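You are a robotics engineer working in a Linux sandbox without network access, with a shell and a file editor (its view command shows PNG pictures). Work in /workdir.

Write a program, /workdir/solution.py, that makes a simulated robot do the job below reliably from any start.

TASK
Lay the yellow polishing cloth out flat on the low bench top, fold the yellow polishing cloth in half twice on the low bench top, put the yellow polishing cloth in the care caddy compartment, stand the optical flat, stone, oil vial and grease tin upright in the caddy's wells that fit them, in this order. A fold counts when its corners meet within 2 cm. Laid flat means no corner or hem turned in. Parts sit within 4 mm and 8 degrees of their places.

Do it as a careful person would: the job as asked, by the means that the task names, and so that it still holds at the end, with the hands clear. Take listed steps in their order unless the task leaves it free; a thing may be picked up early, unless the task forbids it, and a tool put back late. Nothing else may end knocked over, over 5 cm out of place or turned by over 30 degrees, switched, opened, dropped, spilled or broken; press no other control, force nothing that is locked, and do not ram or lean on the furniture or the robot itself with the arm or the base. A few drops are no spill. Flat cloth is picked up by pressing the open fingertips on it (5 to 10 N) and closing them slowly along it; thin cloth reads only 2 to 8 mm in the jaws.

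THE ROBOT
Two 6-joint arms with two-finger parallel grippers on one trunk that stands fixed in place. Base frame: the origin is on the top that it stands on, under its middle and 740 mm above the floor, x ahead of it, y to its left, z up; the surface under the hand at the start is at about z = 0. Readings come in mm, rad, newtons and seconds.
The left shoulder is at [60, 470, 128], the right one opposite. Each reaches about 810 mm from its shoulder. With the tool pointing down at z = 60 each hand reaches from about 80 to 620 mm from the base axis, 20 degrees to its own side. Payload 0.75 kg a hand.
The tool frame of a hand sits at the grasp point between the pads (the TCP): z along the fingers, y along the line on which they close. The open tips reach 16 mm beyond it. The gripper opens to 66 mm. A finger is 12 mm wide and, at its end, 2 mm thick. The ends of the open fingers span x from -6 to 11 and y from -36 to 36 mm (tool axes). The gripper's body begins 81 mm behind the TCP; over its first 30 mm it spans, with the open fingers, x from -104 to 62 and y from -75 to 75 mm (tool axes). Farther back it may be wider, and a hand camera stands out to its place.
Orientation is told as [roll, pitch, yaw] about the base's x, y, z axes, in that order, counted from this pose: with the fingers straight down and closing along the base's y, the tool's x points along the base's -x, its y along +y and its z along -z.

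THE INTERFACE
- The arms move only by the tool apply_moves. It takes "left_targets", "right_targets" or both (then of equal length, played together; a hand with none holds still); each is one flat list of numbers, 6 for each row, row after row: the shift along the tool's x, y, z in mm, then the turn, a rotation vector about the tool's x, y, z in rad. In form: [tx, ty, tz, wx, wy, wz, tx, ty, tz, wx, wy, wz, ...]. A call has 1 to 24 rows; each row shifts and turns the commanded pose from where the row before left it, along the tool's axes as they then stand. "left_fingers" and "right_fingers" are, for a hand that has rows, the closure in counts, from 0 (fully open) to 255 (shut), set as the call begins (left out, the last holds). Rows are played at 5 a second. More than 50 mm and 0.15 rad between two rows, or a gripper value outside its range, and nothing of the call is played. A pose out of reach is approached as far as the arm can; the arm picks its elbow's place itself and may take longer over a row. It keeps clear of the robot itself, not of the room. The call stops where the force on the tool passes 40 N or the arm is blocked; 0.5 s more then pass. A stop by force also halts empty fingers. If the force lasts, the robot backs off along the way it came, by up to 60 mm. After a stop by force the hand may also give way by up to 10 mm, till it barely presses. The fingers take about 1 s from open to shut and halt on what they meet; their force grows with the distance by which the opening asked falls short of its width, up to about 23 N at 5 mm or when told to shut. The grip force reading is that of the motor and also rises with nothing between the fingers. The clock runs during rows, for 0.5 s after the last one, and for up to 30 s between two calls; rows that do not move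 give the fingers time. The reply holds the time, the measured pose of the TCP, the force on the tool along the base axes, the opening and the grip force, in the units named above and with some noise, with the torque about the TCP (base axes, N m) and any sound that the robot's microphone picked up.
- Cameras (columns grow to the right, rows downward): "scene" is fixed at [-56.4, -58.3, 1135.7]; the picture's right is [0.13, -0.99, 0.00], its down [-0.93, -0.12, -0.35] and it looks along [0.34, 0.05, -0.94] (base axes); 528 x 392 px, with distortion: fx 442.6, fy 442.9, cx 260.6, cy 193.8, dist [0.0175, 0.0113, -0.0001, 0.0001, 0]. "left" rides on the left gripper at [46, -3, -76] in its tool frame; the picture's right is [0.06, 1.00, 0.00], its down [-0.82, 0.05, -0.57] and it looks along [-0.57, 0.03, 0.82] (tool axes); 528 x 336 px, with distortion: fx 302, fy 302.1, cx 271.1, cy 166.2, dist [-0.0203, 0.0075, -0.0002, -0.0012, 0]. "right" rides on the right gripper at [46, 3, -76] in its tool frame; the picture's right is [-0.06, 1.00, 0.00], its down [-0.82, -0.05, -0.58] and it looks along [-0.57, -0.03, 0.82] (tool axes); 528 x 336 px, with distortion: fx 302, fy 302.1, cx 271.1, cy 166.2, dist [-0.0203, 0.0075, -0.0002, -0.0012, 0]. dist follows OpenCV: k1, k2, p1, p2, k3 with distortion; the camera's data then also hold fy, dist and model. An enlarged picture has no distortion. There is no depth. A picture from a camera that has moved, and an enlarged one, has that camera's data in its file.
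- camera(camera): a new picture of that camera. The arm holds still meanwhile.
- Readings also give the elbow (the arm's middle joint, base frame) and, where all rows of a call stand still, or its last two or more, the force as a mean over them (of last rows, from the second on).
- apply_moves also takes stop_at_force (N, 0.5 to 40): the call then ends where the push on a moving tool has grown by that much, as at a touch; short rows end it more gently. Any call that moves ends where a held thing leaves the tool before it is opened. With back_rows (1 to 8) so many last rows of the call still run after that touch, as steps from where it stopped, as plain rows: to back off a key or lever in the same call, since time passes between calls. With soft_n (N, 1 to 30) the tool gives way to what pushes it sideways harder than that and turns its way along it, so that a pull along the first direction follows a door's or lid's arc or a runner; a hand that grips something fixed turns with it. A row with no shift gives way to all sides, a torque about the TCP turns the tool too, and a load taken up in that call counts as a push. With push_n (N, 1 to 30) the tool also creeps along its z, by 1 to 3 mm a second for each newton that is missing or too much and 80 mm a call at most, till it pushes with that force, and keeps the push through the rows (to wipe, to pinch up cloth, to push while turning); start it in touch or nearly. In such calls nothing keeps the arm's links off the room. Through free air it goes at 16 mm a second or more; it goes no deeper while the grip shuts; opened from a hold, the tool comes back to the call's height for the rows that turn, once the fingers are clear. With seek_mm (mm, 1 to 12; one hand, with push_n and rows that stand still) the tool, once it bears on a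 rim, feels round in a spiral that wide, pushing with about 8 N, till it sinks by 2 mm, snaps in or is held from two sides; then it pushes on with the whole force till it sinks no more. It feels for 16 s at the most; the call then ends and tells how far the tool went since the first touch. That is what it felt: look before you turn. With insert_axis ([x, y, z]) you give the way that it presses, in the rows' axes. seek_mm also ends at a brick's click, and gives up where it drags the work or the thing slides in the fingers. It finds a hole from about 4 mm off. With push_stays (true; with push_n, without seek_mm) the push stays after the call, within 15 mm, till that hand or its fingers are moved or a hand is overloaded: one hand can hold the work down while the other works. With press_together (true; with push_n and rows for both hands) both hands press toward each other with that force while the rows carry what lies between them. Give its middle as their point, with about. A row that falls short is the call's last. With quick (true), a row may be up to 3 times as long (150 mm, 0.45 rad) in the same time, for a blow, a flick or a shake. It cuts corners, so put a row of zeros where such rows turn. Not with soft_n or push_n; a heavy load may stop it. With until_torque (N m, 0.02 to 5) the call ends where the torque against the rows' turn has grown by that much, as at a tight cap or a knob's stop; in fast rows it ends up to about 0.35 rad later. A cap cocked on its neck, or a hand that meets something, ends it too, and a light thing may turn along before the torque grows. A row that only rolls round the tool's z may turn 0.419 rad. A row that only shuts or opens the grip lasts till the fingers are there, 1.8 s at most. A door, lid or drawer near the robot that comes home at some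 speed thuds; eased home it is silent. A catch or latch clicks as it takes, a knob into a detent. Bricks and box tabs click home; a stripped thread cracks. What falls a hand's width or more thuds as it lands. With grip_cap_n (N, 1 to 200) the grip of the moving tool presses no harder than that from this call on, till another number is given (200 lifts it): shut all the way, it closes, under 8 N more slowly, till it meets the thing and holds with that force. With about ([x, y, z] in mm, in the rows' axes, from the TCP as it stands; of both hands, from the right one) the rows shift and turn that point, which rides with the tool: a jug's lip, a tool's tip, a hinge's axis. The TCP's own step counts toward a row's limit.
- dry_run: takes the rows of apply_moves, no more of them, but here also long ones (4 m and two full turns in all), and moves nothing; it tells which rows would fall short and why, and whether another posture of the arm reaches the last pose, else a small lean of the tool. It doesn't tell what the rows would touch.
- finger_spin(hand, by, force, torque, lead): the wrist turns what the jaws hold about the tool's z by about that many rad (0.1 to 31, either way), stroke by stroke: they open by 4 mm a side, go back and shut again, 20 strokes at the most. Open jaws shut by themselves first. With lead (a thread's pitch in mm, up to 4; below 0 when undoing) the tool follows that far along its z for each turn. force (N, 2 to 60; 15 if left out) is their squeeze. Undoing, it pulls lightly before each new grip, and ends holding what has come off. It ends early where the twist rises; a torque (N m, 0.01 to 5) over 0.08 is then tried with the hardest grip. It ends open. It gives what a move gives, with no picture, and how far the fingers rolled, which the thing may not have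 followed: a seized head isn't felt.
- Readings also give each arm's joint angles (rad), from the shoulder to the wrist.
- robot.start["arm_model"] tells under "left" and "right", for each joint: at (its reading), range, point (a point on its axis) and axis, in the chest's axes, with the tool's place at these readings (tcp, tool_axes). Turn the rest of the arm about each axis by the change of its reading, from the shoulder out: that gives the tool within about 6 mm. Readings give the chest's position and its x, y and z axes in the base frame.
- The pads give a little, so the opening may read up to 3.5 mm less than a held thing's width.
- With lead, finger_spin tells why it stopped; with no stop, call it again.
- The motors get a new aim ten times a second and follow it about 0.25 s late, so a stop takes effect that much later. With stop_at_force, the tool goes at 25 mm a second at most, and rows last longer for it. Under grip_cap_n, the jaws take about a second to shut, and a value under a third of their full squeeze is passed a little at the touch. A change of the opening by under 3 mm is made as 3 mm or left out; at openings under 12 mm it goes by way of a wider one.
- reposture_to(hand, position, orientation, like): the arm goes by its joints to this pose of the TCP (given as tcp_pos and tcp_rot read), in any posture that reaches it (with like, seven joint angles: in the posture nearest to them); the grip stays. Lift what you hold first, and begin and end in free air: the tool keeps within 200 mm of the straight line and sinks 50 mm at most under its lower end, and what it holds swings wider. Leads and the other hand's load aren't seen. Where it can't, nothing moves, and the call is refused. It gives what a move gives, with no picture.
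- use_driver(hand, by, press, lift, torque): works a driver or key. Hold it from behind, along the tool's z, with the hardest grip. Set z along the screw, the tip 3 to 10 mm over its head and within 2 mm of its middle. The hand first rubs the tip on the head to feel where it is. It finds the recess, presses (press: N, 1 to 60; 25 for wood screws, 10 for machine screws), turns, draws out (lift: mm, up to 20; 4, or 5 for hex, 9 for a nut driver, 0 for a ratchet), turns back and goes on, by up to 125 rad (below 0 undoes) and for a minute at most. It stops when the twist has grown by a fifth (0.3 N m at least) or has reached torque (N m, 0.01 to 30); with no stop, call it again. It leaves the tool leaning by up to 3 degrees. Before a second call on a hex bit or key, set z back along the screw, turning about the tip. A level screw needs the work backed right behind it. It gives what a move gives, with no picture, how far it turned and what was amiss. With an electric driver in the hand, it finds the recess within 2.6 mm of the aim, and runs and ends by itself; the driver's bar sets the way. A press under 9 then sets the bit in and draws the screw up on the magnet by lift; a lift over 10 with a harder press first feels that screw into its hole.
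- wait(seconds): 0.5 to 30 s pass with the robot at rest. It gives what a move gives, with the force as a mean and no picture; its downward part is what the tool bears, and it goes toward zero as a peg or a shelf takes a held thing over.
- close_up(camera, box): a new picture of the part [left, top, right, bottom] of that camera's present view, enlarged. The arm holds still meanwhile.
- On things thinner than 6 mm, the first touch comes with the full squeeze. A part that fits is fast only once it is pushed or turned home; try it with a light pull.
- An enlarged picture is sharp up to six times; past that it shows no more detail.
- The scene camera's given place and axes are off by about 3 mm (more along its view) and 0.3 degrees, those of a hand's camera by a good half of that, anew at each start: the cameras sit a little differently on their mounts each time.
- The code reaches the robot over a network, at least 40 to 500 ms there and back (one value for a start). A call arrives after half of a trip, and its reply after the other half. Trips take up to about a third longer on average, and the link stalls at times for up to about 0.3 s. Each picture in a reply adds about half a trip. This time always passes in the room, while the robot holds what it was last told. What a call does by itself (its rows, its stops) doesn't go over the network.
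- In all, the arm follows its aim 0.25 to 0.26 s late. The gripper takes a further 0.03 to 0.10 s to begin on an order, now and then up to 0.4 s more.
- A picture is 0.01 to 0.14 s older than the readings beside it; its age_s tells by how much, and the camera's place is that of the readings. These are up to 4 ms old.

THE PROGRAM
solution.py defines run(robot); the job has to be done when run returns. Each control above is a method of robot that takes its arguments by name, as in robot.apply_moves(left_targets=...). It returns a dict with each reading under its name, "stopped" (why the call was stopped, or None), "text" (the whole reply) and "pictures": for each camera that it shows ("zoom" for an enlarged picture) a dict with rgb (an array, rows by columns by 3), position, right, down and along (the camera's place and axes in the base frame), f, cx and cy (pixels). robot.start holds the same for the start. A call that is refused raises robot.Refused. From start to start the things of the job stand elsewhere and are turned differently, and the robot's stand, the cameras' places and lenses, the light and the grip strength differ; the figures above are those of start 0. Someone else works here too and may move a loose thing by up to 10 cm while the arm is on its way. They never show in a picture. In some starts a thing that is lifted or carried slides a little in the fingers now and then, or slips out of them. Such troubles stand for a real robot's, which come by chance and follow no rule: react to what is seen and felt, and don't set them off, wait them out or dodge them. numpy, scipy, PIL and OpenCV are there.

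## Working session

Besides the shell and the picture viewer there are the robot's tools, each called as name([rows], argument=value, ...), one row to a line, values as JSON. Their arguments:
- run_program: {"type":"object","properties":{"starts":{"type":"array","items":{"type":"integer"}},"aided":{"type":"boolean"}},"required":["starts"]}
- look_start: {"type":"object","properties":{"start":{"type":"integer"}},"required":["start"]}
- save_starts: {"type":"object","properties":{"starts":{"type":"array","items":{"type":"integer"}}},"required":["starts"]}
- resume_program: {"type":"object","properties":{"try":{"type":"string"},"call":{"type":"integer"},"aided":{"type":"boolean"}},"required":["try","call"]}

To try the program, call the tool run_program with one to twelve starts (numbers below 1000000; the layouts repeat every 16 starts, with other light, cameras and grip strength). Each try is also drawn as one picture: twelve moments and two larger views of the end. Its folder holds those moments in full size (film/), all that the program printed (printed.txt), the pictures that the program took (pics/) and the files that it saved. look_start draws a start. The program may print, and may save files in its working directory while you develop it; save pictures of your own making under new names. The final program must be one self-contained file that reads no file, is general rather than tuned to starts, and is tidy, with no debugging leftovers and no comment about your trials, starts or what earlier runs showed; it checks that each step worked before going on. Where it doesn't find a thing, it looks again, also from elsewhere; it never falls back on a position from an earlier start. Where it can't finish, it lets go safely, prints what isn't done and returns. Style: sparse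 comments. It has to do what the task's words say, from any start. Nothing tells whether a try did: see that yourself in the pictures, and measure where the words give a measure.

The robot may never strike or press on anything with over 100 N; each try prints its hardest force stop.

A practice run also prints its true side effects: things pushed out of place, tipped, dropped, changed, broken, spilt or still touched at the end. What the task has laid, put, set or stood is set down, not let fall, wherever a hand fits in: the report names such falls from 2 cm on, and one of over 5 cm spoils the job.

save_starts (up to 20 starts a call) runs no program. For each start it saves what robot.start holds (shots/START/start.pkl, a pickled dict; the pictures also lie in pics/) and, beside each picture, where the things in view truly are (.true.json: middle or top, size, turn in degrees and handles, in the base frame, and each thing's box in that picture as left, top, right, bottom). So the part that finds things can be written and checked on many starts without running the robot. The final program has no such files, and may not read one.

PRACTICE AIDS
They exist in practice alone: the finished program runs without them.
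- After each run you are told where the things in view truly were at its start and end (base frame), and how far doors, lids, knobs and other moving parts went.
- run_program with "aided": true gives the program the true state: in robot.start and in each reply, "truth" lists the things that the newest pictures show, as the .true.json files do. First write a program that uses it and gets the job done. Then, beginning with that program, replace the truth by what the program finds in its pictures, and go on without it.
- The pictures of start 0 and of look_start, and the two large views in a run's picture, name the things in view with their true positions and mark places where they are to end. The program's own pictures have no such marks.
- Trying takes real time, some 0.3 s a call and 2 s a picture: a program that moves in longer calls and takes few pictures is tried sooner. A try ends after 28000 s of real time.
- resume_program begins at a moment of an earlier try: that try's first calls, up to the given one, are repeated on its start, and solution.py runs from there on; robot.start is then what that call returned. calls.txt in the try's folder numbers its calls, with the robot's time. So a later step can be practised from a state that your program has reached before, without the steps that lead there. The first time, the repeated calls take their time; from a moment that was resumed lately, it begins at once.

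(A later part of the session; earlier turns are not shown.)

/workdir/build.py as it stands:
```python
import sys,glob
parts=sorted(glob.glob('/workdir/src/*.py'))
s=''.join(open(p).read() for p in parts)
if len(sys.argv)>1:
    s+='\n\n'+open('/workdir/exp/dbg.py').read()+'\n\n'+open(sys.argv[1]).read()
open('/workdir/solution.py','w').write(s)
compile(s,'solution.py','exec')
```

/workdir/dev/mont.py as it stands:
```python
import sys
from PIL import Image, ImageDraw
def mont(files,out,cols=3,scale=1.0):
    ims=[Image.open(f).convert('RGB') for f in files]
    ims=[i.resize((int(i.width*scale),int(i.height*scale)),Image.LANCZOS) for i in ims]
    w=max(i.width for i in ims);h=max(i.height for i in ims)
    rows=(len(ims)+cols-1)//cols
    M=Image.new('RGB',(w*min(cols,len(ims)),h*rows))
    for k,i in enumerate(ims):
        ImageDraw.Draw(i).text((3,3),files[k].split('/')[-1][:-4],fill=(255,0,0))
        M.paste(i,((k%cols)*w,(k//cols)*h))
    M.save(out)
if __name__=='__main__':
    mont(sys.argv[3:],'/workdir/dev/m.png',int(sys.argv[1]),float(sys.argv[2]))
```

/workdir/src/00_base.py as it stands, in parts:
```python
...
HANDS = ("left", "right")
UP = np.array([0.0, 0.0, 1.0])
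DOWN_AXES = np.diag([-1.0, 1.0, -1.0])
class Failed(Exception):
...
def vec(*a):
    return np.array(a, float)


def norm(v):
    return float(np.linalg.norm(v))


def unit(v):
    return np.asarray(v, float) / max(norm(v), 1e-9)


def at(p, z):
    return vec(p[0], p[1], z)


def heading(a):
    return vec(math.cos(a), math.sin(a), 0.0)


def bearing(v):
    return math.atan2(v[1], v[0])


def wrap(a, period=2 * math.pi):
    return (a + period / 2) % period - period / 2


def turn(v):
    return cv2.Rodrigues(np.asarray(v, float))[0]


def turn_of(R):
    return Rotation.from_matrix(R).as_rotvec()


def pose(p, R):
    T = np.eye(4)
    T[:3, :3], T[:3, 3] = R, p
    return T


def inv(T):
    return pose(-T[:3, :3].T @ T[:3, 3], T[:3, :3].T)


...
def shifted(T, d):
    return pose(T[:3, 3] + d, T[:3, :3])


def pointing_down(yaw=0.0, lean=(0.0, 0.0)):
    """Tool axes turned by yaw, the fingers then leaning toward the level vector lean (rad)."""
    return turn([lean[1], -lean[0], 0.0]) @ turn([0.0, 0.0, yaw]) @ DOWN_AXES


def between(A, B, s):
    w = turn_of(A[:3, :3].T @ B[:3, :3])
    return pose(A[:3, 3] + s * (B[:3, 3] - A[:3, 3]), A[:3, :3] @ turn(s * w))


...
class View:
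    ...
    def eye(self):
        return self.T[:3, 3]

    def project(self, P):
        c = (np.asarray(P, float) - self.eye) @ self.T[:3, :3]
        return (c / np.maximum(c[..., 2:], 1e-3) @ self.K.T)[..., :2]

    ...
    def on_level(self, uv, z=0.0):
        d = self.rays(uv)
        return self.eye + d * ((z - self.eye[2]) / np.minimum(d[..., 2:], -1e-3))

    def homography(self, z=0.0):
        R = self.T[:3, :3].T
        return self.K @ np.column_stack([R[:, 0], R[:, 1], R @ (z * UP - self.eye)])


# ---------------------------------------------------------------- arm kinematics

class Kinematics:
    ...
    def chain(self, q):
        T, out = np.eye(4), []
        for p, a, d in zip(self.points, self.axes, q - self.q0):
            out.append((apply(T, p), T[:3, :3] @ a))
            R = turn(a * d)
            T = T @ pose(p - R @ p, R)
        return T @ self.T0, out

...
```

```bash
cd /workdir; cat > dev/t_cal3.py <<'E'
import pickle,sys,time
exec(open('/workdir/src/00_base.py').read())
np.set_printoptions(precision=1, suppress=True, linewidth=200)
for run in ['004_start0','004_start4','004_start10']:
  d=pickle.load(open(f'runs/{run}/cal.pkl','rb')); res=pickle.load(open(f'runs/{run}/res.pkl','rb'))
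  for h in HANDS:
    k=Kinematics(d['start']['arm_model'][h],np.array(d['start']['chest position']))
    R=[r for r in res if r[0]==h and r[4][:3].max()<.8]
    for mode in (0,1):
      Js,ys=[],[]
      for _,T,q,x,sd,n in R:
        q=np.array(q)[k.JOINTS]; _,ch=k.chain(q); p=T[:3,3]
        J=np.array([np.r_[np.cross(a,p-c),a] for c,a in ch]).T
        com=p-110*T[:3,2]
        tq=np.array([a@np.cross(com-c,-UP) for c,a in ch])
        Jb=np.block([[np.eye(3),np.cross(np.eye(3),p).T],[np.zeros((3,3)),np.eye(3)]])
        Jm=np.vstack([T[:3,:3],np.zeros((3,3))])
        cols=[J*.02,Jb*[3,3,3,.005,.005,.005],Jm*1.5]
        if mode: cols+=[J*np.tanh(tq/10)*.015,J*tq/400*.01]
        Wt=np.r_[[1/.6]*3,[1/.003]*3]
        Js.append(np.hstack(cols)*Wt[:,None]); ys.append(x*Wt)
      loo=[]
      for i in range(len(R)):
        A=np.vstack(Js[:i]+Js[i+1:]);y=np.concatenate(ys[:i]+ys[i+1:])
        th=np.linalg.solve(A.T@A+np.eye(A.shape[1]),A.T@y); loo.append((ys[i]-Js[i]@th)/Wt)
      loo=np.array(loo)
      print(run,h,mode,len(R),'loo rms',np.sqrt((loo[:,:3]**2).mean(0)),np.degrees(np.sqrt((loo[:,3:]**2).mean(0))),'max',abs(loo[:,:3]).max().round(1),'dq',np.degrees(th[:6]*.02),np.degrees(th[15:21]*.015) if mode else '')
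E
python3 dev/t_cal3.py
```

```text
004_start0 left 0 16 loo rms [0.2 0.4 0.5] [0.1 0.1 0. ] max 1.0 dq [ 0.8 -0.  -0.4 -2.8  0.6 -0.7] 
004_start0 left 1 16 loo rms [0.3 0.3 0.4] [0.1 0.1 0.1] max 1.0 dq [ 0.8 -0.2 -0.1 -2.8  0.7 -0.7] [ 0.  -0.1 -0.  -0.   0.   0. ]
004_start0 right 0 11 loo rms [0.6 0.7 1.2] [0.3 0.2 0.1] max 3.2 dq [-0.3 -0.4 -0.1  2.1 -2.  -0.1] 
004_start0 right 1 11 loo rms [0.6 0.7 1.2] [0.3 0.3 0.1] max 3.2 dq [-0.3 -0.4 -0.3  2.  -1.9 -0. ] [ 0.  -0.2 -0.1 -0.   0.  -0.2]
004_start4 left 0 16 loo rms [0.3 0.5 0.5] [0.1 0.1 0.1] max 1.1 dq [ 0.1 -0.2  0.2 -0.4 -0.1 -1.6] 
004_start4 left 1 16 loo rms [0.3 0.5 0.4] [0.1 0.1 0.1] max 1.2 dq [ 0.1 -0.4  0.3 -0.5  0.  -1.5] [ 0.  -0.2  0.1  0.1 -0.   0. ]
004_start4 right 0 10 loo rms [0.6 0.6 0.5] [0.2 0.1 0.1] max 1.3 dq [-0.5  0.3  0.5  1.8  2.  -2.2] 
004_start4 right 1 10 loo rms [0.5 1.  0.6] [0.3 0.2 0.1] max 2.7 dq [-0.4  0.1  0.2  1.8  2.1 -2.2] [ 0.   0.   0.1 -0.1 -0.   0.1]
004_start10 left 0 16 loo rms [0.3 0.5 0.5] [0.1 0.1 0.1] max 1.0 dq [-0.6 -0.1  0.2  2.3 -0.  -1.9] 
004_start10 left 1 16 loo rms [0.4 0.4 0.5] [0.1 0.1 0.1] max 0.9 dq [-0.6 -0.3  0.2  2.2  0.  -1.8] [ 0.  -0.2  0.1  0.1  0.   0. ]
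004_start10 right 0 9 loo rms [0.7 0.5 0.7] [0.2 0.2 0.1] max 1.5 dq [-0.1 -0.4  0.3  0.5 -0.5  0.5] 
004_start10 right 1 9 loo rms [0.7 0.5 0.7] [0.2 0.2 0.1] max 1.6 dq [-0.1 -0.3  0.1  0.5 -0.6  0.6] [ 0.  -0.2  0.1  0.   0.   0. ]
```

```bash
cd /workdir
python3 - <<'E'
s=open('/workdir/src/00_base.py').read()
i=s.index('# ---------------------------------------------------------------- arm kinematics')
s=s[:i]+'''class Grid:
    """A top view: rows run along x, columns along y."""

    def __init__(self, lo, hi, cell=1.0):
        self.lo, self.cell = np.array(lo[:2], float), cell
        self.shape = tuple(int(n) for n in np.ceil((np.array(hi[:2]) - self.lo) / cell))
        self.A = np.array([[0, cell, self.lo[0]], [cell, 0, self.lo[1]], [0, 0, 1.0]])

    def to_world(self, cr):
        return np.asarray(cr, float)[..., ::-1] * self.cell + self.lo

    def to_cell(self, P):
        return ((np.asarray(P, float)[..., :2] - self.lo) / self.cell)[..., ::-1]

    def points(self):
        return self.to_world(np.stack(np.meshgrid(np.arange(self.shape[1]), np.arange(self.shape[0])), -1))

    def warp(self, view, image, z=0.0):
        return cv2.warpPerspective(image, view.homography(z) @ self.A, self.shape[::-1],
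                                   flags=cv2.INTER_LINEAR | cv2.WARP_INVERSE_MAP)

    def sample(self, image, P, outside=0.0):
        cr = self.to_cell(P)
        return ndimage.map_coordinates(image, [cr[..., 1], cr[..., 0]], order=1, cval=outside, output=float)

    def fill(self, polygon, image=None):
        image = np.zeros(self.shape, np.uint8) if image is None else image
        return cv2.fillPoly(image, [np.round(self.to_cell(polygon) * 8).astype(np.int32)], 1, shift=3)


def disc(radius):
    n = 2 * int(round(radius)) + 1
    return cv2.getStructuringElement(cv2.MORPH_ELLIPSE, (n, n))


class Speckles:
    """The bench top's grain as the scene camera sees it; a hand camera finds its place on it."""

    def __init__(self, views, grid):
        self.grid = grid
        self.map, self.known = np.zeros(grid.shape, np.float32), np.zeros(grid.shape, bool)
        for view in views:
            grain, ok = self.grain(view, grid, view.rgb)
            self.map[ok] = grain[ok]
            self.known |= ok

    @staticmethod
    def grain(view, grid, rgb):
        top = grid.warp(view, rgb).astype(np.float32)
        grey = top.mean(2) + 1
        if not (grey > 5).any():
            return np.zeros(grid.shape, np.float32), np.zeros(grid.shape, bool)
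        ok = (grey > 0.55 * np.percentile(grey[grey > 5], 85)) & (np.ptp(top, axis=2) < 0.3 * grey)
        d = np.dstack([grid.points() - view.eye[:2], np.full(grid.shape, -view.eye[2])])
        ok &= (d @ view.T[:3, 2] > 10) & ((d * d).sum(2) < 2.2 * view.eye[2] * view.K[0, 0])
        ok = cv2.erode(ok.astype(np.uint8), np.ones((13, 13), np.uint8)) > 0
        level = np.log(grey)
        fine = cv2.GaussianBlur(level, (0, 0), 0.9) - cv2.GaussianBlur(level, (0, 0), 2.5)
        return np.clip(fine, -0.06, 0.06) * ok, ok

    def matches(self, view, reach, half=18):
        """Rows of (x, y as the view places a patch; x, y where it lies on the map)."""
        c = self.grid.to_cell(view.on_level([view.w / 2, view.h / 4]))[::-1].round().astype(int)
        lo, hi = np.maximum(c - 260, 0), np.minimum(c + 260, self.grid.shape)
        if (hi - lo).min() < 2 * (half + reach) + 2:
            return np.zeros((0, 4))
        part = np.s_[lo[0]:hi[0], lo[1]:hi[1]]
        grid = Grid(self.grid.lo + lo, self.grid.lo + hi - 0.5)
        grain, ok = self.grain(view, grid, cv2.GaussianBlur(view.rgb, (0, 0), 0.8))
        ground, span = self.map[part], half + reach
        cover = cv2.blur((ok & self.known[part]).astype(np.float32), (2 * half, 2 * half))
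        found = []
        for r, c in np.argwhere(cover[span:-span:12, span:-span:12] > 0.6) * 12 + span:
            s = cv2.matchTemplate(ground[r - span:r + span, c - span:c + span],
                                  grain[r - half:r + half, c - half:c + half], cv2.TM_CCOEFF_NORMED)
            _, best, _, (j, i) = cv2.minMaxLoc(s)
            if best > 0.45 and 0 < i < 2 * reach and 0 < j < 2 * reach:
                peak = lambda a, b: 0.5 * (a - b) / (a - 2 * best + b - 1e-9)
                move = vec(j - reach + peak(s[i, j - 1], s[i, j + 1]), i - reach + peak(s[i - 1, j], s[i + 1, j]))
                found.append([*grid.to_world([c, r]), *grid.to_world(move + [c, r])])
        return np.array(found).reshape(-1, 4)


# ---------------------------------------------------------------- arms

class Arm:
    """Kinematics, and a fitted model of where the hand truly is when it reads a pose."""
    JOINTS = [0, 1, 3, 4, 5, 6]
    SPREAD = np.r_[0.01, 0.01, 0.01, 0.04, 0.04, 0.04, [3.0] * 3, [0.005] * 3, [1.5] * 3, [0.004] * 3]

    def __init__(self, model, chest):
        pick = lambda key: np.array([model[key][j] for j in self.JOINTS], float)
        q, points = pick("at"), pick("point") + chest
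        self.limits, self.side, self.shoulder = pick("range"), pick("axis")[0][2], points[1]
        upper = points[2] - self.shoulder
        self.upper, self.fore = norm(upper), norm(points[4] - points[2])
        self.hand = norm(model["tcp"] + chest - points[4])
        self.crook = math.atan2(upper @ heading(self.side * q[0]), upper[2]) - q[1]
        self.fit, self.doubt = np.zeros(len(self.SPREAD)), np.eye(len(self.SPREAD))

    def inverse(self, T):
        """Joint angles (elbow up, wrist bent down), and their axes and places."""
        wrist = T[:3, 3] - self.hand * T[:3, 2]
        w = wrist - self.shoulder
        d = np.clip(norm(w), 60.0, self.upper + self.fore - 0.01)
        swing = bearing(w)
        lift = math.atan2(math.hypot(w[0], w[1]), w[2])
        lift -= math.acos((self.upper ** 2 + d * d - self.fore ** 2) / (2 * self.upper * d))
        bend = math.pi - math.acos((self.upper ** 2 + self.fore ** 2 - d * d) / (2 * self.upper * self.fore))
        F = turn([0, 0, swing]) @ turn([0, lift + bend, 0])
        M = F.T @ T[:3, :3]
        roll, twist = math.atan2(M[1, 2], M[0, 2]), math.atan2(M[2, 1], -M[2, 0])
        pitch = math.acos(max(-1.0, min(1.0, M[2, 2])))
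        q = vec(self.side * swing, lift - self.crook, bend + self.crook, self.side * roll, pitch, self.side * twist)
        axes = np.array([UP, F[:, 1], F[:, 1], F[:, 2], F @ heading(roll + math.pi / 2), T[:3, 2]])
        return q, axes, np.array([self.shoulder, self.shoulder, wrist - self.fore * F[:, 2], wrist, wrist, wrist])

    def margin(self, T):
        """How far (rad) a pose is from joint ends, a stretched elbow and a straight wrist."""
        q = self.inverse(T)[0]
        ends = min(np.min(q - self.limits[:, 0]), np.min(self.limits[:, 1] - q))
        return float(min(ends - 0.05, q[2] - self.crook - 0.35, q[4] - 0.2, 2.0 - abs(q[3]), 1.9 - abs(q[0])))

    def sensitivity(self, T):
        _, axes, points = self.inverse(T)
        p, R, E, O = T[:3, 3], T[:3, :3], np.eye(3), np.zeros((3, 3))
        return np.block([[np.cross(axes, p - points).T, E, np.cross(E, p).T, R, O], [axes.T, O, E, O, R]]) * self.SPREAD

    def true(self, T, sign=1.0):
        e = sign * self.sensitivity(T) @ self.fit
        return pose(T[:3, 3] + e[:3], turn(e[3:]) @ T[:3, :3])

    def read(self, T):
        guess = self.true(T, -1.0)
        return guess @ inv(self.true(guess)) @ T

    def learn(self, T, error, spread):
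        J = self.sensitivity(T)
        S = J @ self.doubt @ J.T + spread + np.diag([0.5 ** 2] * 3 + [0.002 ** 2] * 3)
        miss = error - J @ self.fit
        if miss @ np.linalg.solve(S, miss) > 60:
            return False
        gain = self.doubt @ J.T @ np.linalg.inv(S)
        self.fit, self.doubt = self.fit + gain @ miss, self.doubt - gain @ J @ self.doubt
        return True

    def uncertainty(self, T):
        J = self.sensitivity(T)[:3]
        return math.sqrt(np.trace(J @ self.doubt @ J.T))
'''
open('/workdir/src/00_base.py','w').write(s)
E
cat > src/10_rig.py <<'E'


# ---------------------------------------------------------------- motion and looking

class Rig:
    def __init__(self, robot):
        self.robot = robot
        self.state = dict(robot.start)
        chest = np.array(self.state["chest position"], float)
        self.arm = {h: Arm(robot.start["arm_model"][h], chest) for h in HANDS}
        self.scene = View(robot.start["pictures"]["scene"])
        self.speckles = None

    def call(self, name, **args):
        reply = getattr(self.robot, name)(**args)
        self.state.update({k: v for k, v in reply.items() if k != "pictures"})
        return reply

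    def reading(self, hand):
        R = Rotation.from_euler("xyz", self.state[hand + "_tcp_rot"]).as_matrix() @ DOWN_AXES
        return pose(self.state[hand + "_tcp_pos"], R)

    def where(self, hand):
        return self.arm[hand].true(self.reading(hand))

    def width(self, hand):
        return self.state[hand + "_grip_width"]

    def force(self, hand):
        return np.array(self.state[hand + "_wrist_force"], float)

    def zoom(self, points):
        """A close-up of the scene camera that holds these points."""
        uv = self.scene.project(points)
        size = vec(self.scene.w, self.scene.h)
        half = size / 2 * np.clip((np.ptp(uv, axis=0) / size).max() + 0.01, 1 / 6, 1.0)
        mid = np.clip((uv.min(0) + uv.max(0)) / 2, half, size - half)
        box = [int(round(b)) for b in (*(mid - half), *(mid + half))]
        return View(self.call("close_up", camera="scene", box=box)["pictures"]["zoom"])

    def tiles(self, lo, hi, span=330.0):
        """Close-ups that cover this part of the bench, each about span mm wide."""
        size = vec(self.scene.w, self.scene.h)
        uv = self.scene.project(np.dstack([Grid(lo, np.add(hi, 20), 20).points()] * 2)[..., :3] * [1, 1, 0]).reshape(-1, 2)
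        uv = uv[((uv > 0) & (uv < size)).all(1)]
        mid = at(np.add(lo, hi) / 2, 0)
        box = size * np.clip(span * self.scene.K[0, 0] / norm(mid - self.scene.eye) / size[0], 1 / 6, 1.0)
        counts = np.maximum(1, np.ceil((np.ptp(uv, axis=0) - 0.1 * box) / (0.9 * box))).astype(int)
        slack = np.minimum(np.ptp(uv, axis=0) - box, 0) / 2
        starts = [np.linspace(uv[:, k].min() + slack[k], uv[:, k].max() - box[k] - slack[k], counts[k]) for k in (0, 1)]
        views = []
        for corner in ((u, v) for v in starts[1] for u in starts[0]):
            corner = np.clip(corner, 0, size - box)
            if ((uv > corner + 0.08 * box) & (uv < corner + 0.92 * box)).all(1).any():
                edges = [int(round(b)) for b in (*corner, *(corner + box))]
                views.append(View(self.call("close_up", camera="scene", box=edges)["pictures"]["zoom"]))
        return views

    def look(self, hand, learn=True):
        """A picture of the hand's camera, placed where it truly is."""
        view = View(self.call("camera", camera=hand)["pictures"][hand])
        T, arm = self.reading(hand), self.arm[hand]
        view.mount = inv(T) @ view.T
        view.T = arm.true(T) @ view.mount
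        view.fixed = bool(learn) and self.speckles is not None and self.locate(view, T, arm)
        view.T = arm.true(T) @ view.mount
        return view

    def locate(self, view, T, arm):
        x = arm.sensitivity(T) @ arm.fit
        for reach in (32, 8, 3) if arm.uncertainty(T) > 2.5 else (10, 3):
            m = self.speckles.matches(view, reach)
            if len(m) >= 12 and reach > 8:
                agree = cv2.estimateAffine2D(m[:, :2].copy(), m[:, 2:].copy(), ransacReprojThreshold=2.0)[1]
                m = m[agree.ravel() > 0]
            if len(m) < 12:
                return False
            uv = view.project(np.c_[m[:, :2], np.zeros(len(m))])

            def misses(x):
                view.T = pose(T[:3, 3] + x[:3], turn(x[3:]) @ T[:3, :3]) @ view.mount
                return np.r_[((view.on_level(uv)[:, :2] - m[:, 2:]) / 0.4).ravel(), x[:3] / 15, x[3:] / 0.1]

            fit = optimize.least_squares(misses, x, loss="soft_l1", x_scale=[1, 1, 1, 0.01, 0.01, 0.01])
            x = fit.x
            misses(x)
        return len(m) >= 25 and arm.learn(T, x, 2 * np.linalg.inv(fit.jac.T @ fit.jac))

    def play(self, paths, fingers=None, **options):
        """Plays equally long lists of poses, one row each; returns why it stopped, if it did."""
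        rows = {}
        for hand, path in paths.items():
            last, rows[hand] = self.reading(hand), []
            for T in path:
                T = last if T is None else self.arm[hand].read(T)
                D = inv(last) @ T
                rows[hand].append([*D[:3, 3], *turn_of(D[:3, :3])])
                last = T
        for i in range(0, len(next(iter(rows.values()))), 24):
            args = {h + "_targets": [round(float(x), 5) for r in rows[h][i:i + 24] for x in r] for h in rows}
            for hand, opening in (fingers or {}).items():
                args[hand + "_fingers"] = int(np.clip(round(255 * (1 - opening / FULL_OPEN)), 0, 255))
            stopped = self.call("apply_moves", **args, **options)["stopped"]
            if stopped:
                return stopped
        return None

    def follow(self, ways, step=40.0, twist=0.13, fingers=None, **options):
        """Moves through way points (equally many for each hand) at up to step mm a row."""
        last = {h: self.where(h) for h in ways}
        paths = {h: [] for h in ways}
        for goals in zip(*ways.values()):
            goals = dict(zip(ways, goals))
            gaps = [inv(last[h]) @ goals[h] for h in ways]
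            n = max(1, *(math.ceil(max(norm(D[:3, 3]) / step, norm(turn_of(D[:3, :3])) / twist)) for D in gaps))
            for h in ways:
                paths[h] += [between(last[h], goals[h], (i + 1) / n) for i in range(n)]
            last = goals
        return self.play(paths, fingers, **options)

    def settle(self, goals, within=1.0, tries=4):
        for _ in range(tries):
            off = {h: [T] for h, T in goals.items() if norm(T[:3, 3] - self.where(h)[:3, 3]) > within}
            if not off or self.follow(off):
                break

    def grip(self, openings, rows=5, **options):
        return self.play({h: [None] * rows for h in openings}, openings, **options)

    def swing(self, hand, A, B, count=12):
        """Way points from A to B that turn about the shoulder and keep the wrist within its range."""
        arm = self.arm[hand]
        c = at(arm.shoulder, 0)
        spin = lambda angle: pose(c - turn([0, 0, angle]) @ c, turn([0, 0, angle]))
        ends = []
        for T in (A, B):
            angle = bearing(T[:3, 3] - arm.hand * T[:3, 2] - c)
            roll = arm.side * arm.inverse(T)[0][5]
            ends.append((angle, roll, spin(-angle) @ T @ pose(0, turn([0, 0, -roll]))))
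        (a, r, A0), (b, s, B0) = ends
        return [spin(a + (b - a) * t) @ between(A0, B0, t) @ pose(0, turn([0, 0, r + (s - r) * t]))
                for t in np.linspace(0, 1, count + 1)[1:]]

    def within_reach(self, hand, T):
        """The pose, drawn toward the shoulder if it lies too far out."""
        arm = self.arm[hand]
        w = T[:3, 3] - arm.hand * T[:3, 2] - arm.shoulder
        most = (arm.upper + arm.fore) * math.cos(0.19)
        if norm(w) <= most:
            return T
        flat = math.hypot(w[0], w[1])
        return shifted(T, at(w, 0) * (math.sqrt(max(most ** 2 - w[2] ** 2, 1.0)) / flat - 1))

    def travel(self, goals, height=150.0, step=45.0, fingers=None):
        """Up to the height, across, and down to the goals."""
        ways = {}
        for hand, B in goals.items():
            A = self.where(hand)
            high = [shifted(T, UP * max(0.0, height - T[2, 3])) for T in (A, B)]
            far = norm((B - A)[:2, 3]) + 300 * norm(turn_of(A[:3, :3].T @ B[:3, :3])) > 15
            way = [high[0]] + self.swing(hand, *high, count=6) if far else [A] * 7
            ways[hand] = [self.within_reach(hand, T) for T in way] + [B]
        stopped = self.follow(ways, step, fingers=fingers)
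        for hand, B in goals.items():
            if stopped or norm(B[:3, 3] - self.where(hand)[:3, 3]) > 25:
                raise Failed("the %s hand did not get to its place (%s)" % (hand, stopped))

    def park(self, *hands):
        goals = {}
        for hand in hands or HANDS:
            arm = self.arm[hand]
            out = -1.05 * arm.side
            goals[hand] = pose(at(arm.shoulder + 290 * heading(out), 250), pointing_down(out))
        goals = {h: T for h, T in goals.items() if norm(T[:3, 3] - self.where(h)[:3, 3]) > 30}
        if goals:
            self.travel(goals, 200.0)
E
sed -i 's/^DOWN_AXES = .*/&\nFULL_OPEN = 66.0\nTIP = 16.0/' src/00_base.py
cat > exp/dbg.py <<'E'
import pickle, time
np.set_printoptions(precision=1, suppress=True, linewidth=200)
_log = open('log.txt', 'a')
def log(*a):
    print(*a, file=_log, flush=True)
def truth(rig):
    return {t['name'].split()[-1]: t for t in rig.state.get('truth', [])}
def dump(name, obj):
    pickle.dump(obj, open(name + '.pkl', 'wb'))
def save(name, view):
    cv2.imwrite(name + '.png', (view.rgb if hasattr(view, 'rgb') else view)[..., ::-1])
def corners(rig):
    return np.array(truth(rig)['cloth']['own_corners'])
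def calibrate(rig):
    rig.park()
    views = rig.tiles((60, -470), (620, 540))
    rig.speckles = Speckles(views, Grid((0, -560), (680, 600)))
    log('tiles', len(views))
    for h, sg in (('left', 1), ('right', -1)):
        for p, yaw, lean in (((400, 170, 120), -0.2, (0, 0)), ((260, 60, 90), -1.6, (0.1, -0.3)), ((200, 120, 120), -0.4, (-.2, .1))) if h == 'left' else (((180, -100, 110), 1.6, (0, 0)), ((260, 60, 100), 0.3, (0.1, 0.4)), ((230, -20, 90), 2.2, (0.3, 0.1))):
            T = pose(vec(*p), pointing_down(yaw, lean))
            rig.travel({h: T})
            before = rig.where(h)
            v = rig.look(h)
            log(h, rig.arm[h].margin(T), v.fixed, rig.where(h)[:3, 3] - before[:3, 3], rig.arm[h].uncertainty(T))
        rig.park(h)
    dump('/workdir/dev/rig_%d' % int(rig.scene.eye[2] * 10), (rig.speckles.__dict__, {h: (rig.arm[h].fit, rig.arm[h].doubt) for h in HANDS}, rig.scene.__dict__))
E
sed -i "s/dump('\/workdir\/dev\/rig_%d' % int(rig.scene.eye\[2\] \* 10), (rig.speckles.__dict__, /dump('cal', ((rig.speckles.map, rig.speckles.known), /" exp/dbg.py
cat > exp/e3.py <<'E'
def run(robot):
    rig=Rig(robot)
    t0=time.time()
    calibrate(rig)
    log('cal',time.time()-t0)
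    rig.call('camera',camera='scene')
    C=corners(rig); mid=np.array(truth(rig)['cloth']['centre'])
    c=C[3]; d=unit(at(mid-c,0))
    p=c+d*18
    save('a0',rig.zoom(np.array([mid+[a,b,0] for a in(-120,120) for b in(-160,160)])))
    yaw=bearing(d)-math.pi
    yaw=wrap(yaw+.6,math.pi)-.6
    T=pose(at(p,60),pointing_down(yaw))
    h='left'
    rig.travel({h:T},fingers={h:40}); save('a1',rig.look(h))
    T=pose(at(p,TIP+6),T[:3,:3]); rig.follow({h:[T]},step=12); rig.settle({h:T})
    log('hover',rig.where(h)[:3,3]-T[:3,3],rig.force(h))
    for i in range(3):
        rig.play({h:[None]*5},push_n=6); log('push',rig.where(h)[:3,3]-T[:3,3],rig.force(h))
    save('a2',rig.look(h,False))
    rig.grip({h:0},rows=8,push_n=6); log('shut',rig.where(h)[:3,3]-T[:3,3],rig.force(h),rig.width(h),time.time()-t0)
    save('a3',rig.look(h,False))
    log(rig.follow({h:[shifted(T,UP*80)]},step=15),rig.width(h),rig.where(h)[:3,3])
    save('a4',rig.look(h,False)); log(corners(rig))
    U=pose(vec(380,160,450),pointing_down(-.7,(.7,-.6)))
    log(rig.arm[h].margin(U))
    log(rig.follow({h:[shifted(T,UP*250),U]},step=20),rig.width(h),rig.where(h)[:3,3],time.time()-t0)
    rig.call('wait',seconds=1)
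    save('a5',rig.zoom(np.array([vec(380,160,z)+[a,b,0] for z in (0,450) for a in(-120,120) for b in(-120,120)]))); log(corners(rig),time.time()-t0)
    rig.travel({'right':pose(vec(260,-200,230),pointing_down(1.2,heading(1.2)[:2]*.8))})
    save('a6',rig.look('right',False));log(corners(rig),time.time()-t0)
E
python3 build.py exp/e3.py
```

```text
(no output)
```

run_program(starts=[0], aided=true)

```text
start 0: the program ran to its end; ended at 91 s after 49 calls; force stops 0; side effects: ck cloth is still touched; picture: runs/005_start0/film.png
truly, at the start (base frame, mm): yellow polishing cloth middle [420.0, 336.0, 20.0], its own corners [[476.0, 338.0, 1.0], [420.0, 444.0, 16.0], [404.0, 343.0, 84.0], [357.0, 239.0, 1.0]], 24% lying open; low bench top top [230.0, -200.0, 0.0], turned 90.0 degrees; care caddy compartment top [417.0, -125.0, 5.0], turned 161.0 degrees; wooden care caddy middle [405.0, -158.0, 11.0], turned 161.0 degrees; round optical flat middle [302.0, 496.0, 34.0], turned -50.0 degrees; red deburring stone middle [232.0, 338.0, 35.0], turned 44.0 degrees; small oil vial middle [245.0, 252.0, 54.0], turned 174.0 degrees; small grease tin middle [267.0, 402.0, 36.0], turned 88.0 degrees; grey care kit board middle [266.0, 375.0, 9.0], turned 88.0 degrees
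truly, at the end (base frame, mm): yellow polishing cloth middle [382.0, 165.0, 302.0], its own corners [[380.0, 205.0, 144.0], [351.0, 204.0, 144.0], [375.0, 88.0, 335.0], [478.0, 162.0, 359.0]], 12% lying open; low bench top top [230.0, -200.0, 0.0], turned 90.0 degrees; care caddy compartment top [417.0, -125.0, 5.0], turned 161.0 degrees; wooden care caddy middle [405.0, -158.0, 11.0], turned 161.0 degrees; round optical flat middle [302.0, 496.0, 34.0], turned -50.0 degrees; red deburring stone middle [232.0, 338.0, 35.0], turned 44.0 degrees; small oil vial middle [245.0, 252.0, 54.0], turned 174.0 degrees; small grease tin middle [267.0, 402.0, 36.0], turned 88.0 degrees
```

```bash
cd /workdir/runs; cd $(ls -dt */ | head -1); pwd; cat log.txt; python3 /workdir/dev/mont.py 3 1 a[0-9].png
```

```text
/workdir/runs/005_start0
tiles 12
left 0.8068856682413443 True [ 2.5 -5.8 -2. ] 0.9014423972670376
left 0.6186103881407043 True [-0.9 -0.5 -0.2] 0.8638312333132167
left 0.7102562850410459 True [ 0.4 -0.5  0.2] 0.7387693619410945
right 0.6433927813415872 True [-7.9  3.4  0.1] 0.897723562215091
right 0.6658876964197762 True [ 1.6 -1.8 -0.3] 0.8647194659490756
right 0.582228480559247 True [0.6 0.1 0.2] 0.705481344908968
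cal 41.5824236869812
hover [ 0.1  0.3 -0.2] [ 0.9 -0.4  1.7]
push [ 1.9 -0.8 -5.4] [-0.5  0.2 12.6]
push [ 1.6 -0.5 -5.3] [ 1.9 -1.6  6. ]
push [ 1.5 -0.5 -5.2] [ 0.5 -1.8  7.7]
shut [ 0.5  0.4 -5. ] [-0.6 -0.2  7.8] 3.2 80.79620862007141
None 2.6 [361.9 258.3  86.9]
[[476. 338.   1.]
 [416. 448.  13.]
 [303. 353.  27.]
 [336. 262.   1.]]
0.6772980137905728
None 2.6 [378.9 159.3 450.4] 101.61895203590393
[[378. 204. 142.]
 [350. 203. 142.]
 [369.  87. 333.]
 [478. 160. 357.]] 106.62074303627014
[[379. 205. 144.]
 [351. 203. 144.]
 [376.  88. 335.]
 [478. 161. 359.]] 130.105140209198
```

View /workdir/dev/m.png

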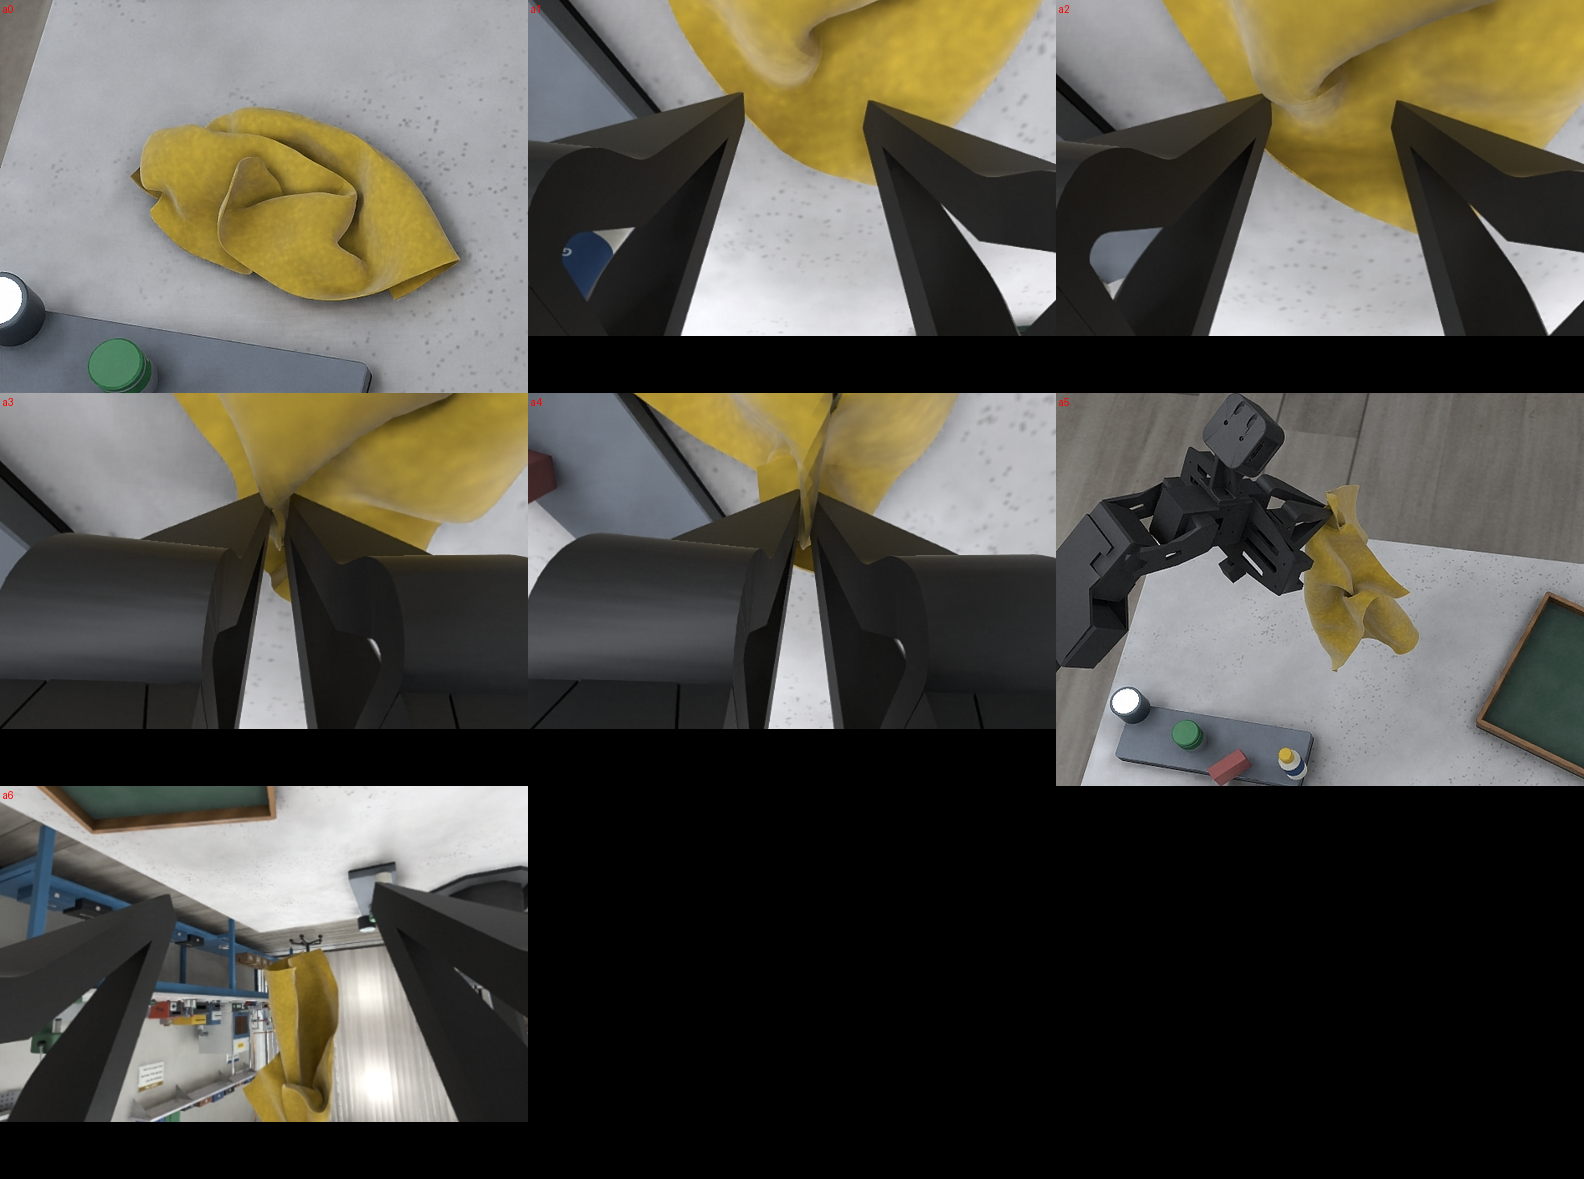

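```bash
cd /workdir; cat >> exp/dbg.py <<'E'
def restore(rig, run):
    (m, k), fits, scene = pickle.load(open('/workdir/runs/%s/cal.pkl' % run, 'rb'))
    rig.speckles = Speckles([], Grid((0, -560), (680, 600))); rig.speckles.map, rig.speckles.known = m, k
    for h in HANDS: rig.arm[h].fit, rig.arm[h].doubt = fits[h]
    rig.scene.__dict__.update(scene)
def box(c, a, b=None, zs=(0,)):
    b = a if b is None else b
    return np.array([[c[0] + i * a, c[1] + j * b, z] for i in (-1, 1) for j in (-1, 1) for z in zs])
E
python3 - <<'E'
s=open('/workdir/src/10_rig.py').read()
s=s.replace('''self.scene = View(robot.start["pictures"]["scene"])''','''self.scene = View(self.call("camera", camera="scene")["pictures"]["scene"])''')
open('/workdir/src/10_rig.py','w').write(s)
E
cat > exp/e4.py <<'E'
def run(robot):
    log(list(robot.start))
    rig=Rig(robot); restore(rig,'005_start0')
    t0=time.time()
    rig.park('right')
    h='left'
    R=pointing_down(-1.2,(0.1,-.2))
    log(rig.follow({h:[pose(vec(470,200,350),R),pose(vec(490,220,300),R),pose(vec(490,420,40),pointing_down(-1,(.1,0))),pose(vec(490,470,25),pointing_down(-1,(.1,0)))]},step=25))
    rig.grip({h:40}); rig.follow({h:[shifted(rig.where(h),UP*100)]}); rig.park()
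    save('a0',rig.zoom(box((470,300),180,240))); C=corners(rig); log(C,truth(rig)['cloth']['lies_open'],time.time()-t0)
    mid=np.array(truth(rig)['cloth']['centre'])
    c=C[0]; d=unit(at(mid-c,0)); p=c+d*12
    yaw=wrap(bearing(d)+.6,math.pi)-.6
    T=pose(at(p,60),pointing_down(yaw))
    rig.travel({h:T},fingers={h:30}); save('a1',rig.look(h))
    T=pose(at(p,TIP+3),T[:3,:3]); rig.follow({h:[T]},step=12); rig.settle({h:T})
    rig.play({h:[None]*5},push_n=6); log('push',rig.where(h)[:3,3]-T[:3,3],rig.force(h))
    rig.grip({h:0},rows=6,push_n=6); log('shut',rig.where(h)[:3,3]-T[:3,3],rig.force(h),rig.width(h),time.time()-t0)
    save('a2',rig.look(h,False))
    U=pose(vec(400,160,480),pointing_down(-.7,(.6,-.5)))
    log(rig.follow({h:[pose(vec(480,300,250),T[:3,:3]),U]},step=25),rig.width(h),rig.where(h)[:3,3],time.time()-t0)
    rig.call('wait',seconds=1)
    save('a3',rig.zoom(box((400,160),120,zs=(0,480)))); log(corners(rig),time.time()-t0)
    rig.travel({'right':pose(vec(260,-270,200),pointing_down(1.2,heading(1.2)[:2]*.9))})
    save('a4',rig.look('right',False));log(corners(rig),time.time()-t0)
    rig.park('right')
    log(rig.follow({h:[pose(vec(480,80,430),pointing_down(-1,(.4,-.4))),pose(vec(490,430,60),pointing_down(-1,(.1,0))),pose(vec(490,490,25),pointing_down(-1,(.1,0)))]},step=25))
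    rig.grip({h:40}); rig.follow({h:[shifted(rig.where(h),UP*100)]}); rig.park()
    save('a5',rig.zoom(box((470,300),180,240))); C=corners(rig); log(C,truth(rig)['cloth']['lies_open'],time.time()-t0)
E
python3 build.py exp/e4.py
```

```text
(no output)
```

resume_program(try="005_start0", call=49, aided=true)

```text
start 0: the program ran to its end; ended at 155 s after 31 calls; force stops 0; side effects: none; picture: runs/006_start0/film.png
truly, at the start (base frame, mm): yellow polishing cloth middle [420.0, 336.0, 20.0], its own corners [[476.0, 338.0, 1.0], [420.0, 444.0, 16.0], [404.0, 343.0, 84.0], [357.0, 239.0, 1.0]], 24% lying open; low bench top top [230.0, -200.0, 0.0], turned 90.0 degrees; care caddy compartment top [417.0, -125.0, 5.0], turned 161.0 degrees; wooden care caddy middle [405.0, -158.0, 11.0], turned 161.0 degrees; round optical flat middle [302.0, 496.0, 34.0], turned -50.0 degrees; red deburring stone middle [232.0, 338.0, 35.0], turned 44.0 degrees; small oil vial middle [245.0, 252.0, 54.0], turned 174.0 degrees; small grease tin middle [267.0, 402.0, 36.0], turned 88.0 degrees; grey care kit board middle [266.0, 375.0, 9.0], turned 88.0 degrees
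truly, at the end (base frame, mm): yellow polishing cloth middle [450.0, 184.0, 23.0], its own corners [[416.0, 212.0, 25.0], [454.0, 263.0, 1.0], [435.0, 167.0, 1.0], [465.0, 265.0, 2.0]], 19% lying open; low bench top top [230.0, -200.0, 0.0], turned 90.0 degrees; care caddy compartment top [417.0, -125.0, 5.0], turned 161.0 degrees; wooden care caddy middle [405.0, -158.0, 11.0], turned 161.0 degrees; round optical flat middle [302.0, 496.0, 34.0], turned -50.0 degrees; red deburring stone middle [232.0, 338.0, 35.0], turned 44.0 degrees; small oil vial middle [245.0, 252.0, 54.0], turned 174.0 degrees; small grease tin middle [267.0, 402.0, 36.0], turned 88.0 degrees; grey care kit board middle [266.0, 375.0, 9.0], turned 88.0 degrees
```

```bash
cd /workdir/runs; cd $(ls -dt */ | head -1); pwd; cat log.txt; python3 /workdir/dev/mont.py 3 1 a[0-9].png
```

```text
/workdir/runs/006_start0
['stopped', 'text', 'time_s', 'left_tcp_pos', 'left_tcp_rot', 'left_wrist_force', 'left_torque', 'left_grip_width', 'left_grip_force', 'left_joint angles', 'left_elbow', 'right_tcp_pos', 'right_tcp_rot', 'right_wrist_force', 'right_torque', 'right_grip_width', 'right_grip_force', 'right_joint angles', 'right_elbow', 'chest position', 'chest axes', 'taken', 'truth', 'pictures', 'arm_model']
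None
[[482. 333.   1.]
 [422. 307.   1.]
 [482. 139.   1.]
 [589. 213.   8.]] 0.29 40.73906683921814
push [ 0.9  0.7 -1.4] [ 3.6 -1.1  9. ]
shut [ 1.  -1.6  0.2] [ 1.7 -0.4  7.5] 4.0 64.89821147918701
None 2.0 [400.4 158.6 475. ] 78.6712007522583
[[389. 158. 417.]
 [416. 209. 231.]
 [397. 105. 112.]
 [400. 212. 259.]] 83.2495789527893
[[389. 158. 417.]
 [417. 209. 231.]
 [399. 104. 113.]
 [401. 212. 259.]] 94.20143675804138
None
[[416. 212.  25.]
 [454. 263.   1.]
 [435. 167.   1.]
 [465. 265.   2.]] 0.19 116.46822595596313
```

View /workdir/dev/m.png

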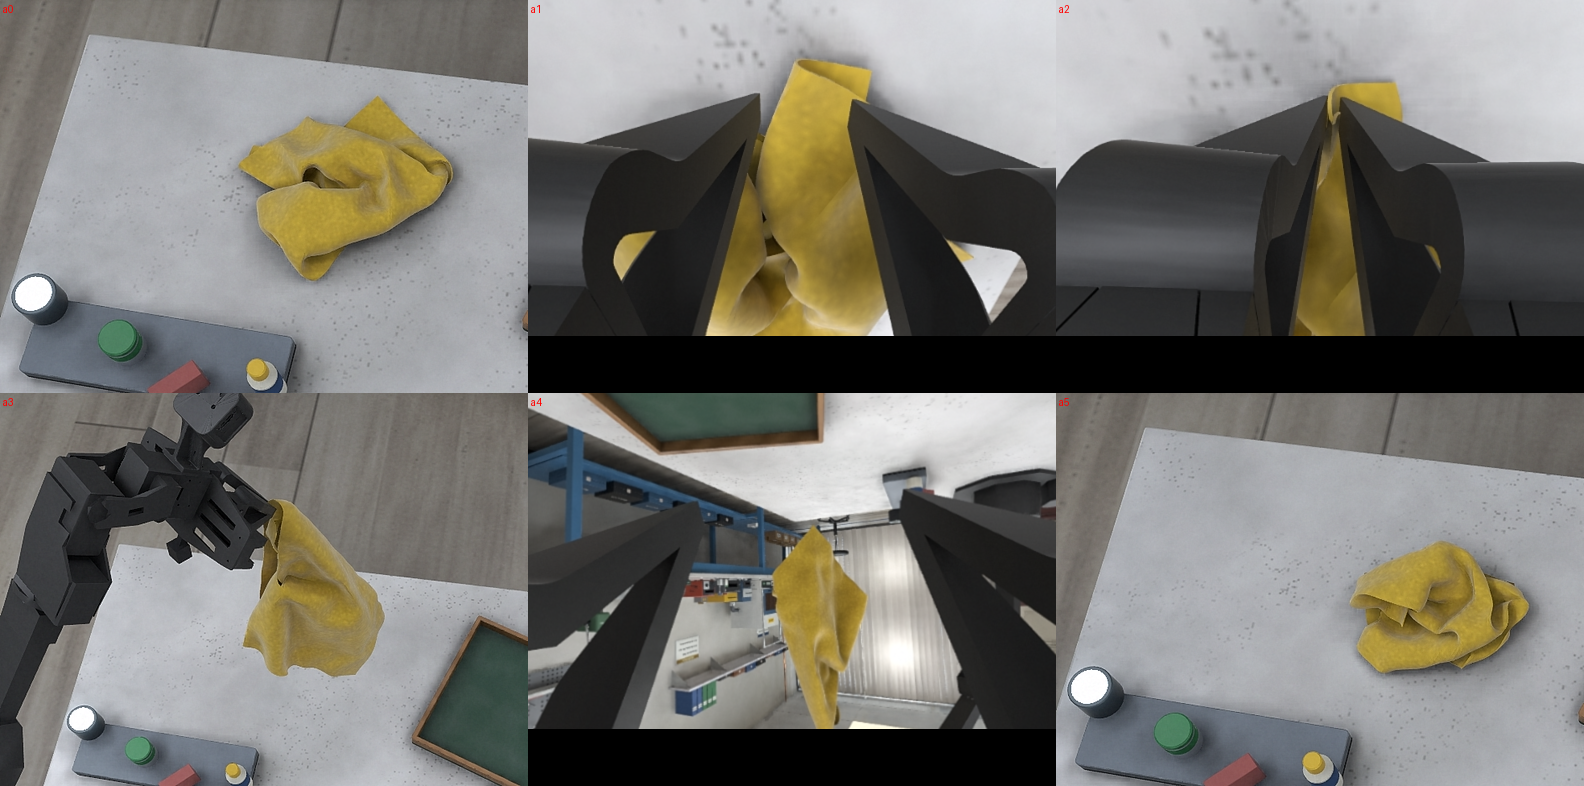

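View /workdir/runs/006_start0/film.png

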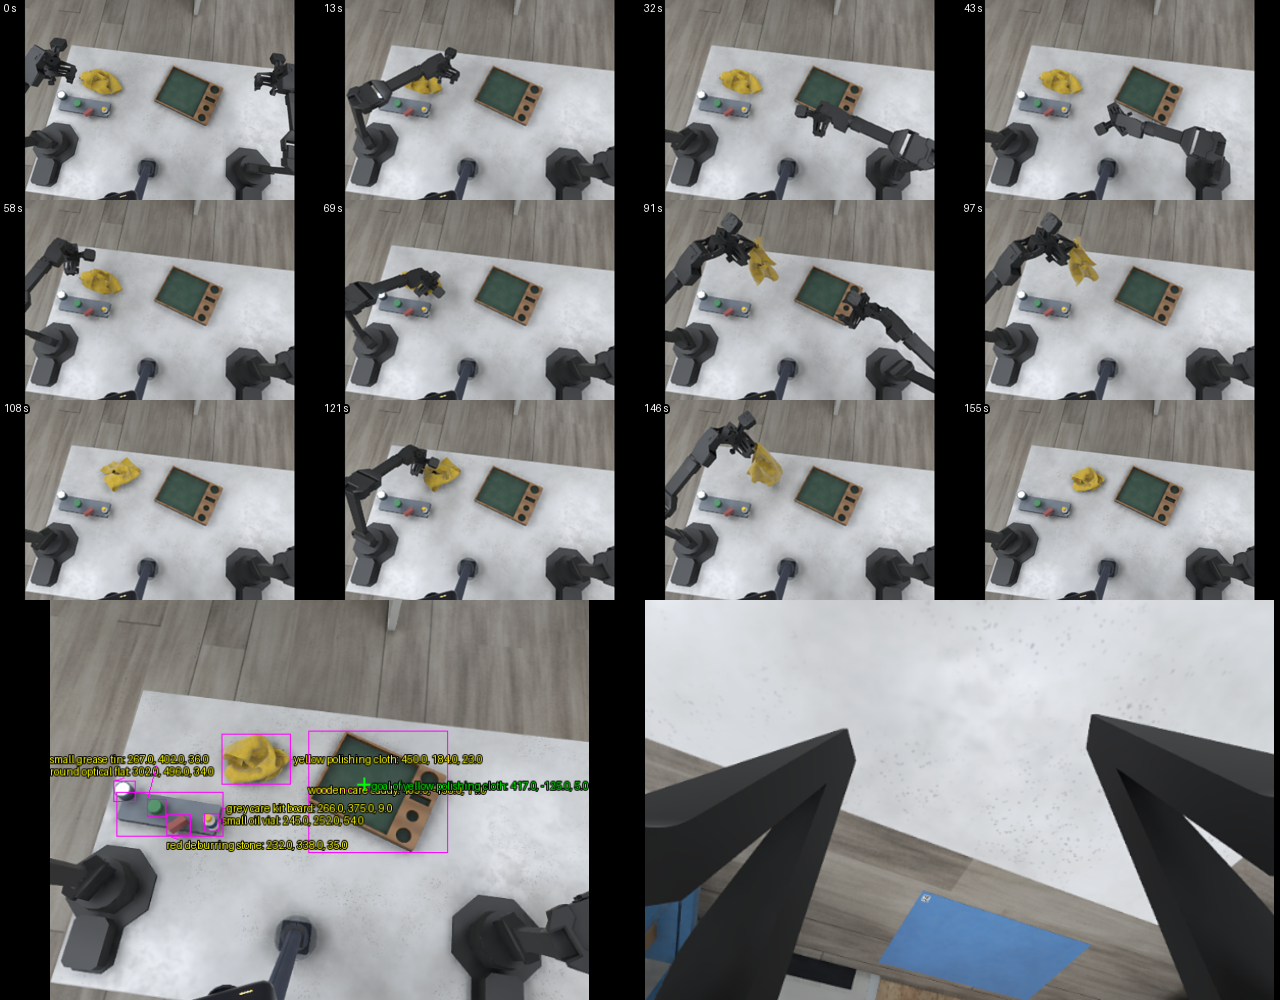

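```bash
cd /workdir/runs/006_start0; cat calls.txt | tail -32 | tr '\n' ';'; ls film
```

```text
49 91.1 s camera;50 91.3 s camera;51 96.7 s apply_moves;52 98.8 s apply_moves;53 100.1 s apply_moves;54 102.4 s apply_moves;55 103.6 s apply_moves;56 108.4 s apply_moves;57 108.5 s close_up;58 114.3 s apply_moves;59 115.6 s apply_moves;60 115.8 s camera;61 117.4 s apply_moves;62 118.3 s apply_moves;63 119.2 s apply_moves;64 120.2 s apply_moves;65 121.1 s apply_moves;66 122.8 s apply_moves;67 125.0 s apply_moves;68 125.2 s camera;69 130.4 s apply_moves;70 132.1 s wait;71 132.3 s close_up;72 137.9 s apply_moves;73 138.1 s camera;74 143.7 s apply_moves;75 144.8 s apply_moves;76 146.5 s apply_moves;77 148.5 s apply_moves;78 150.0 s apply_moves;79 154.7 s apply_moves;80 154.9 s close_up;00_0s.png
01_13s.png
02_32s.png
03_43s.png
04_58s.png
05_69s.png
06_91s.png
07_97s.png
08_108s.png
09_121s.png
10_146s.png
11_155s.png
```

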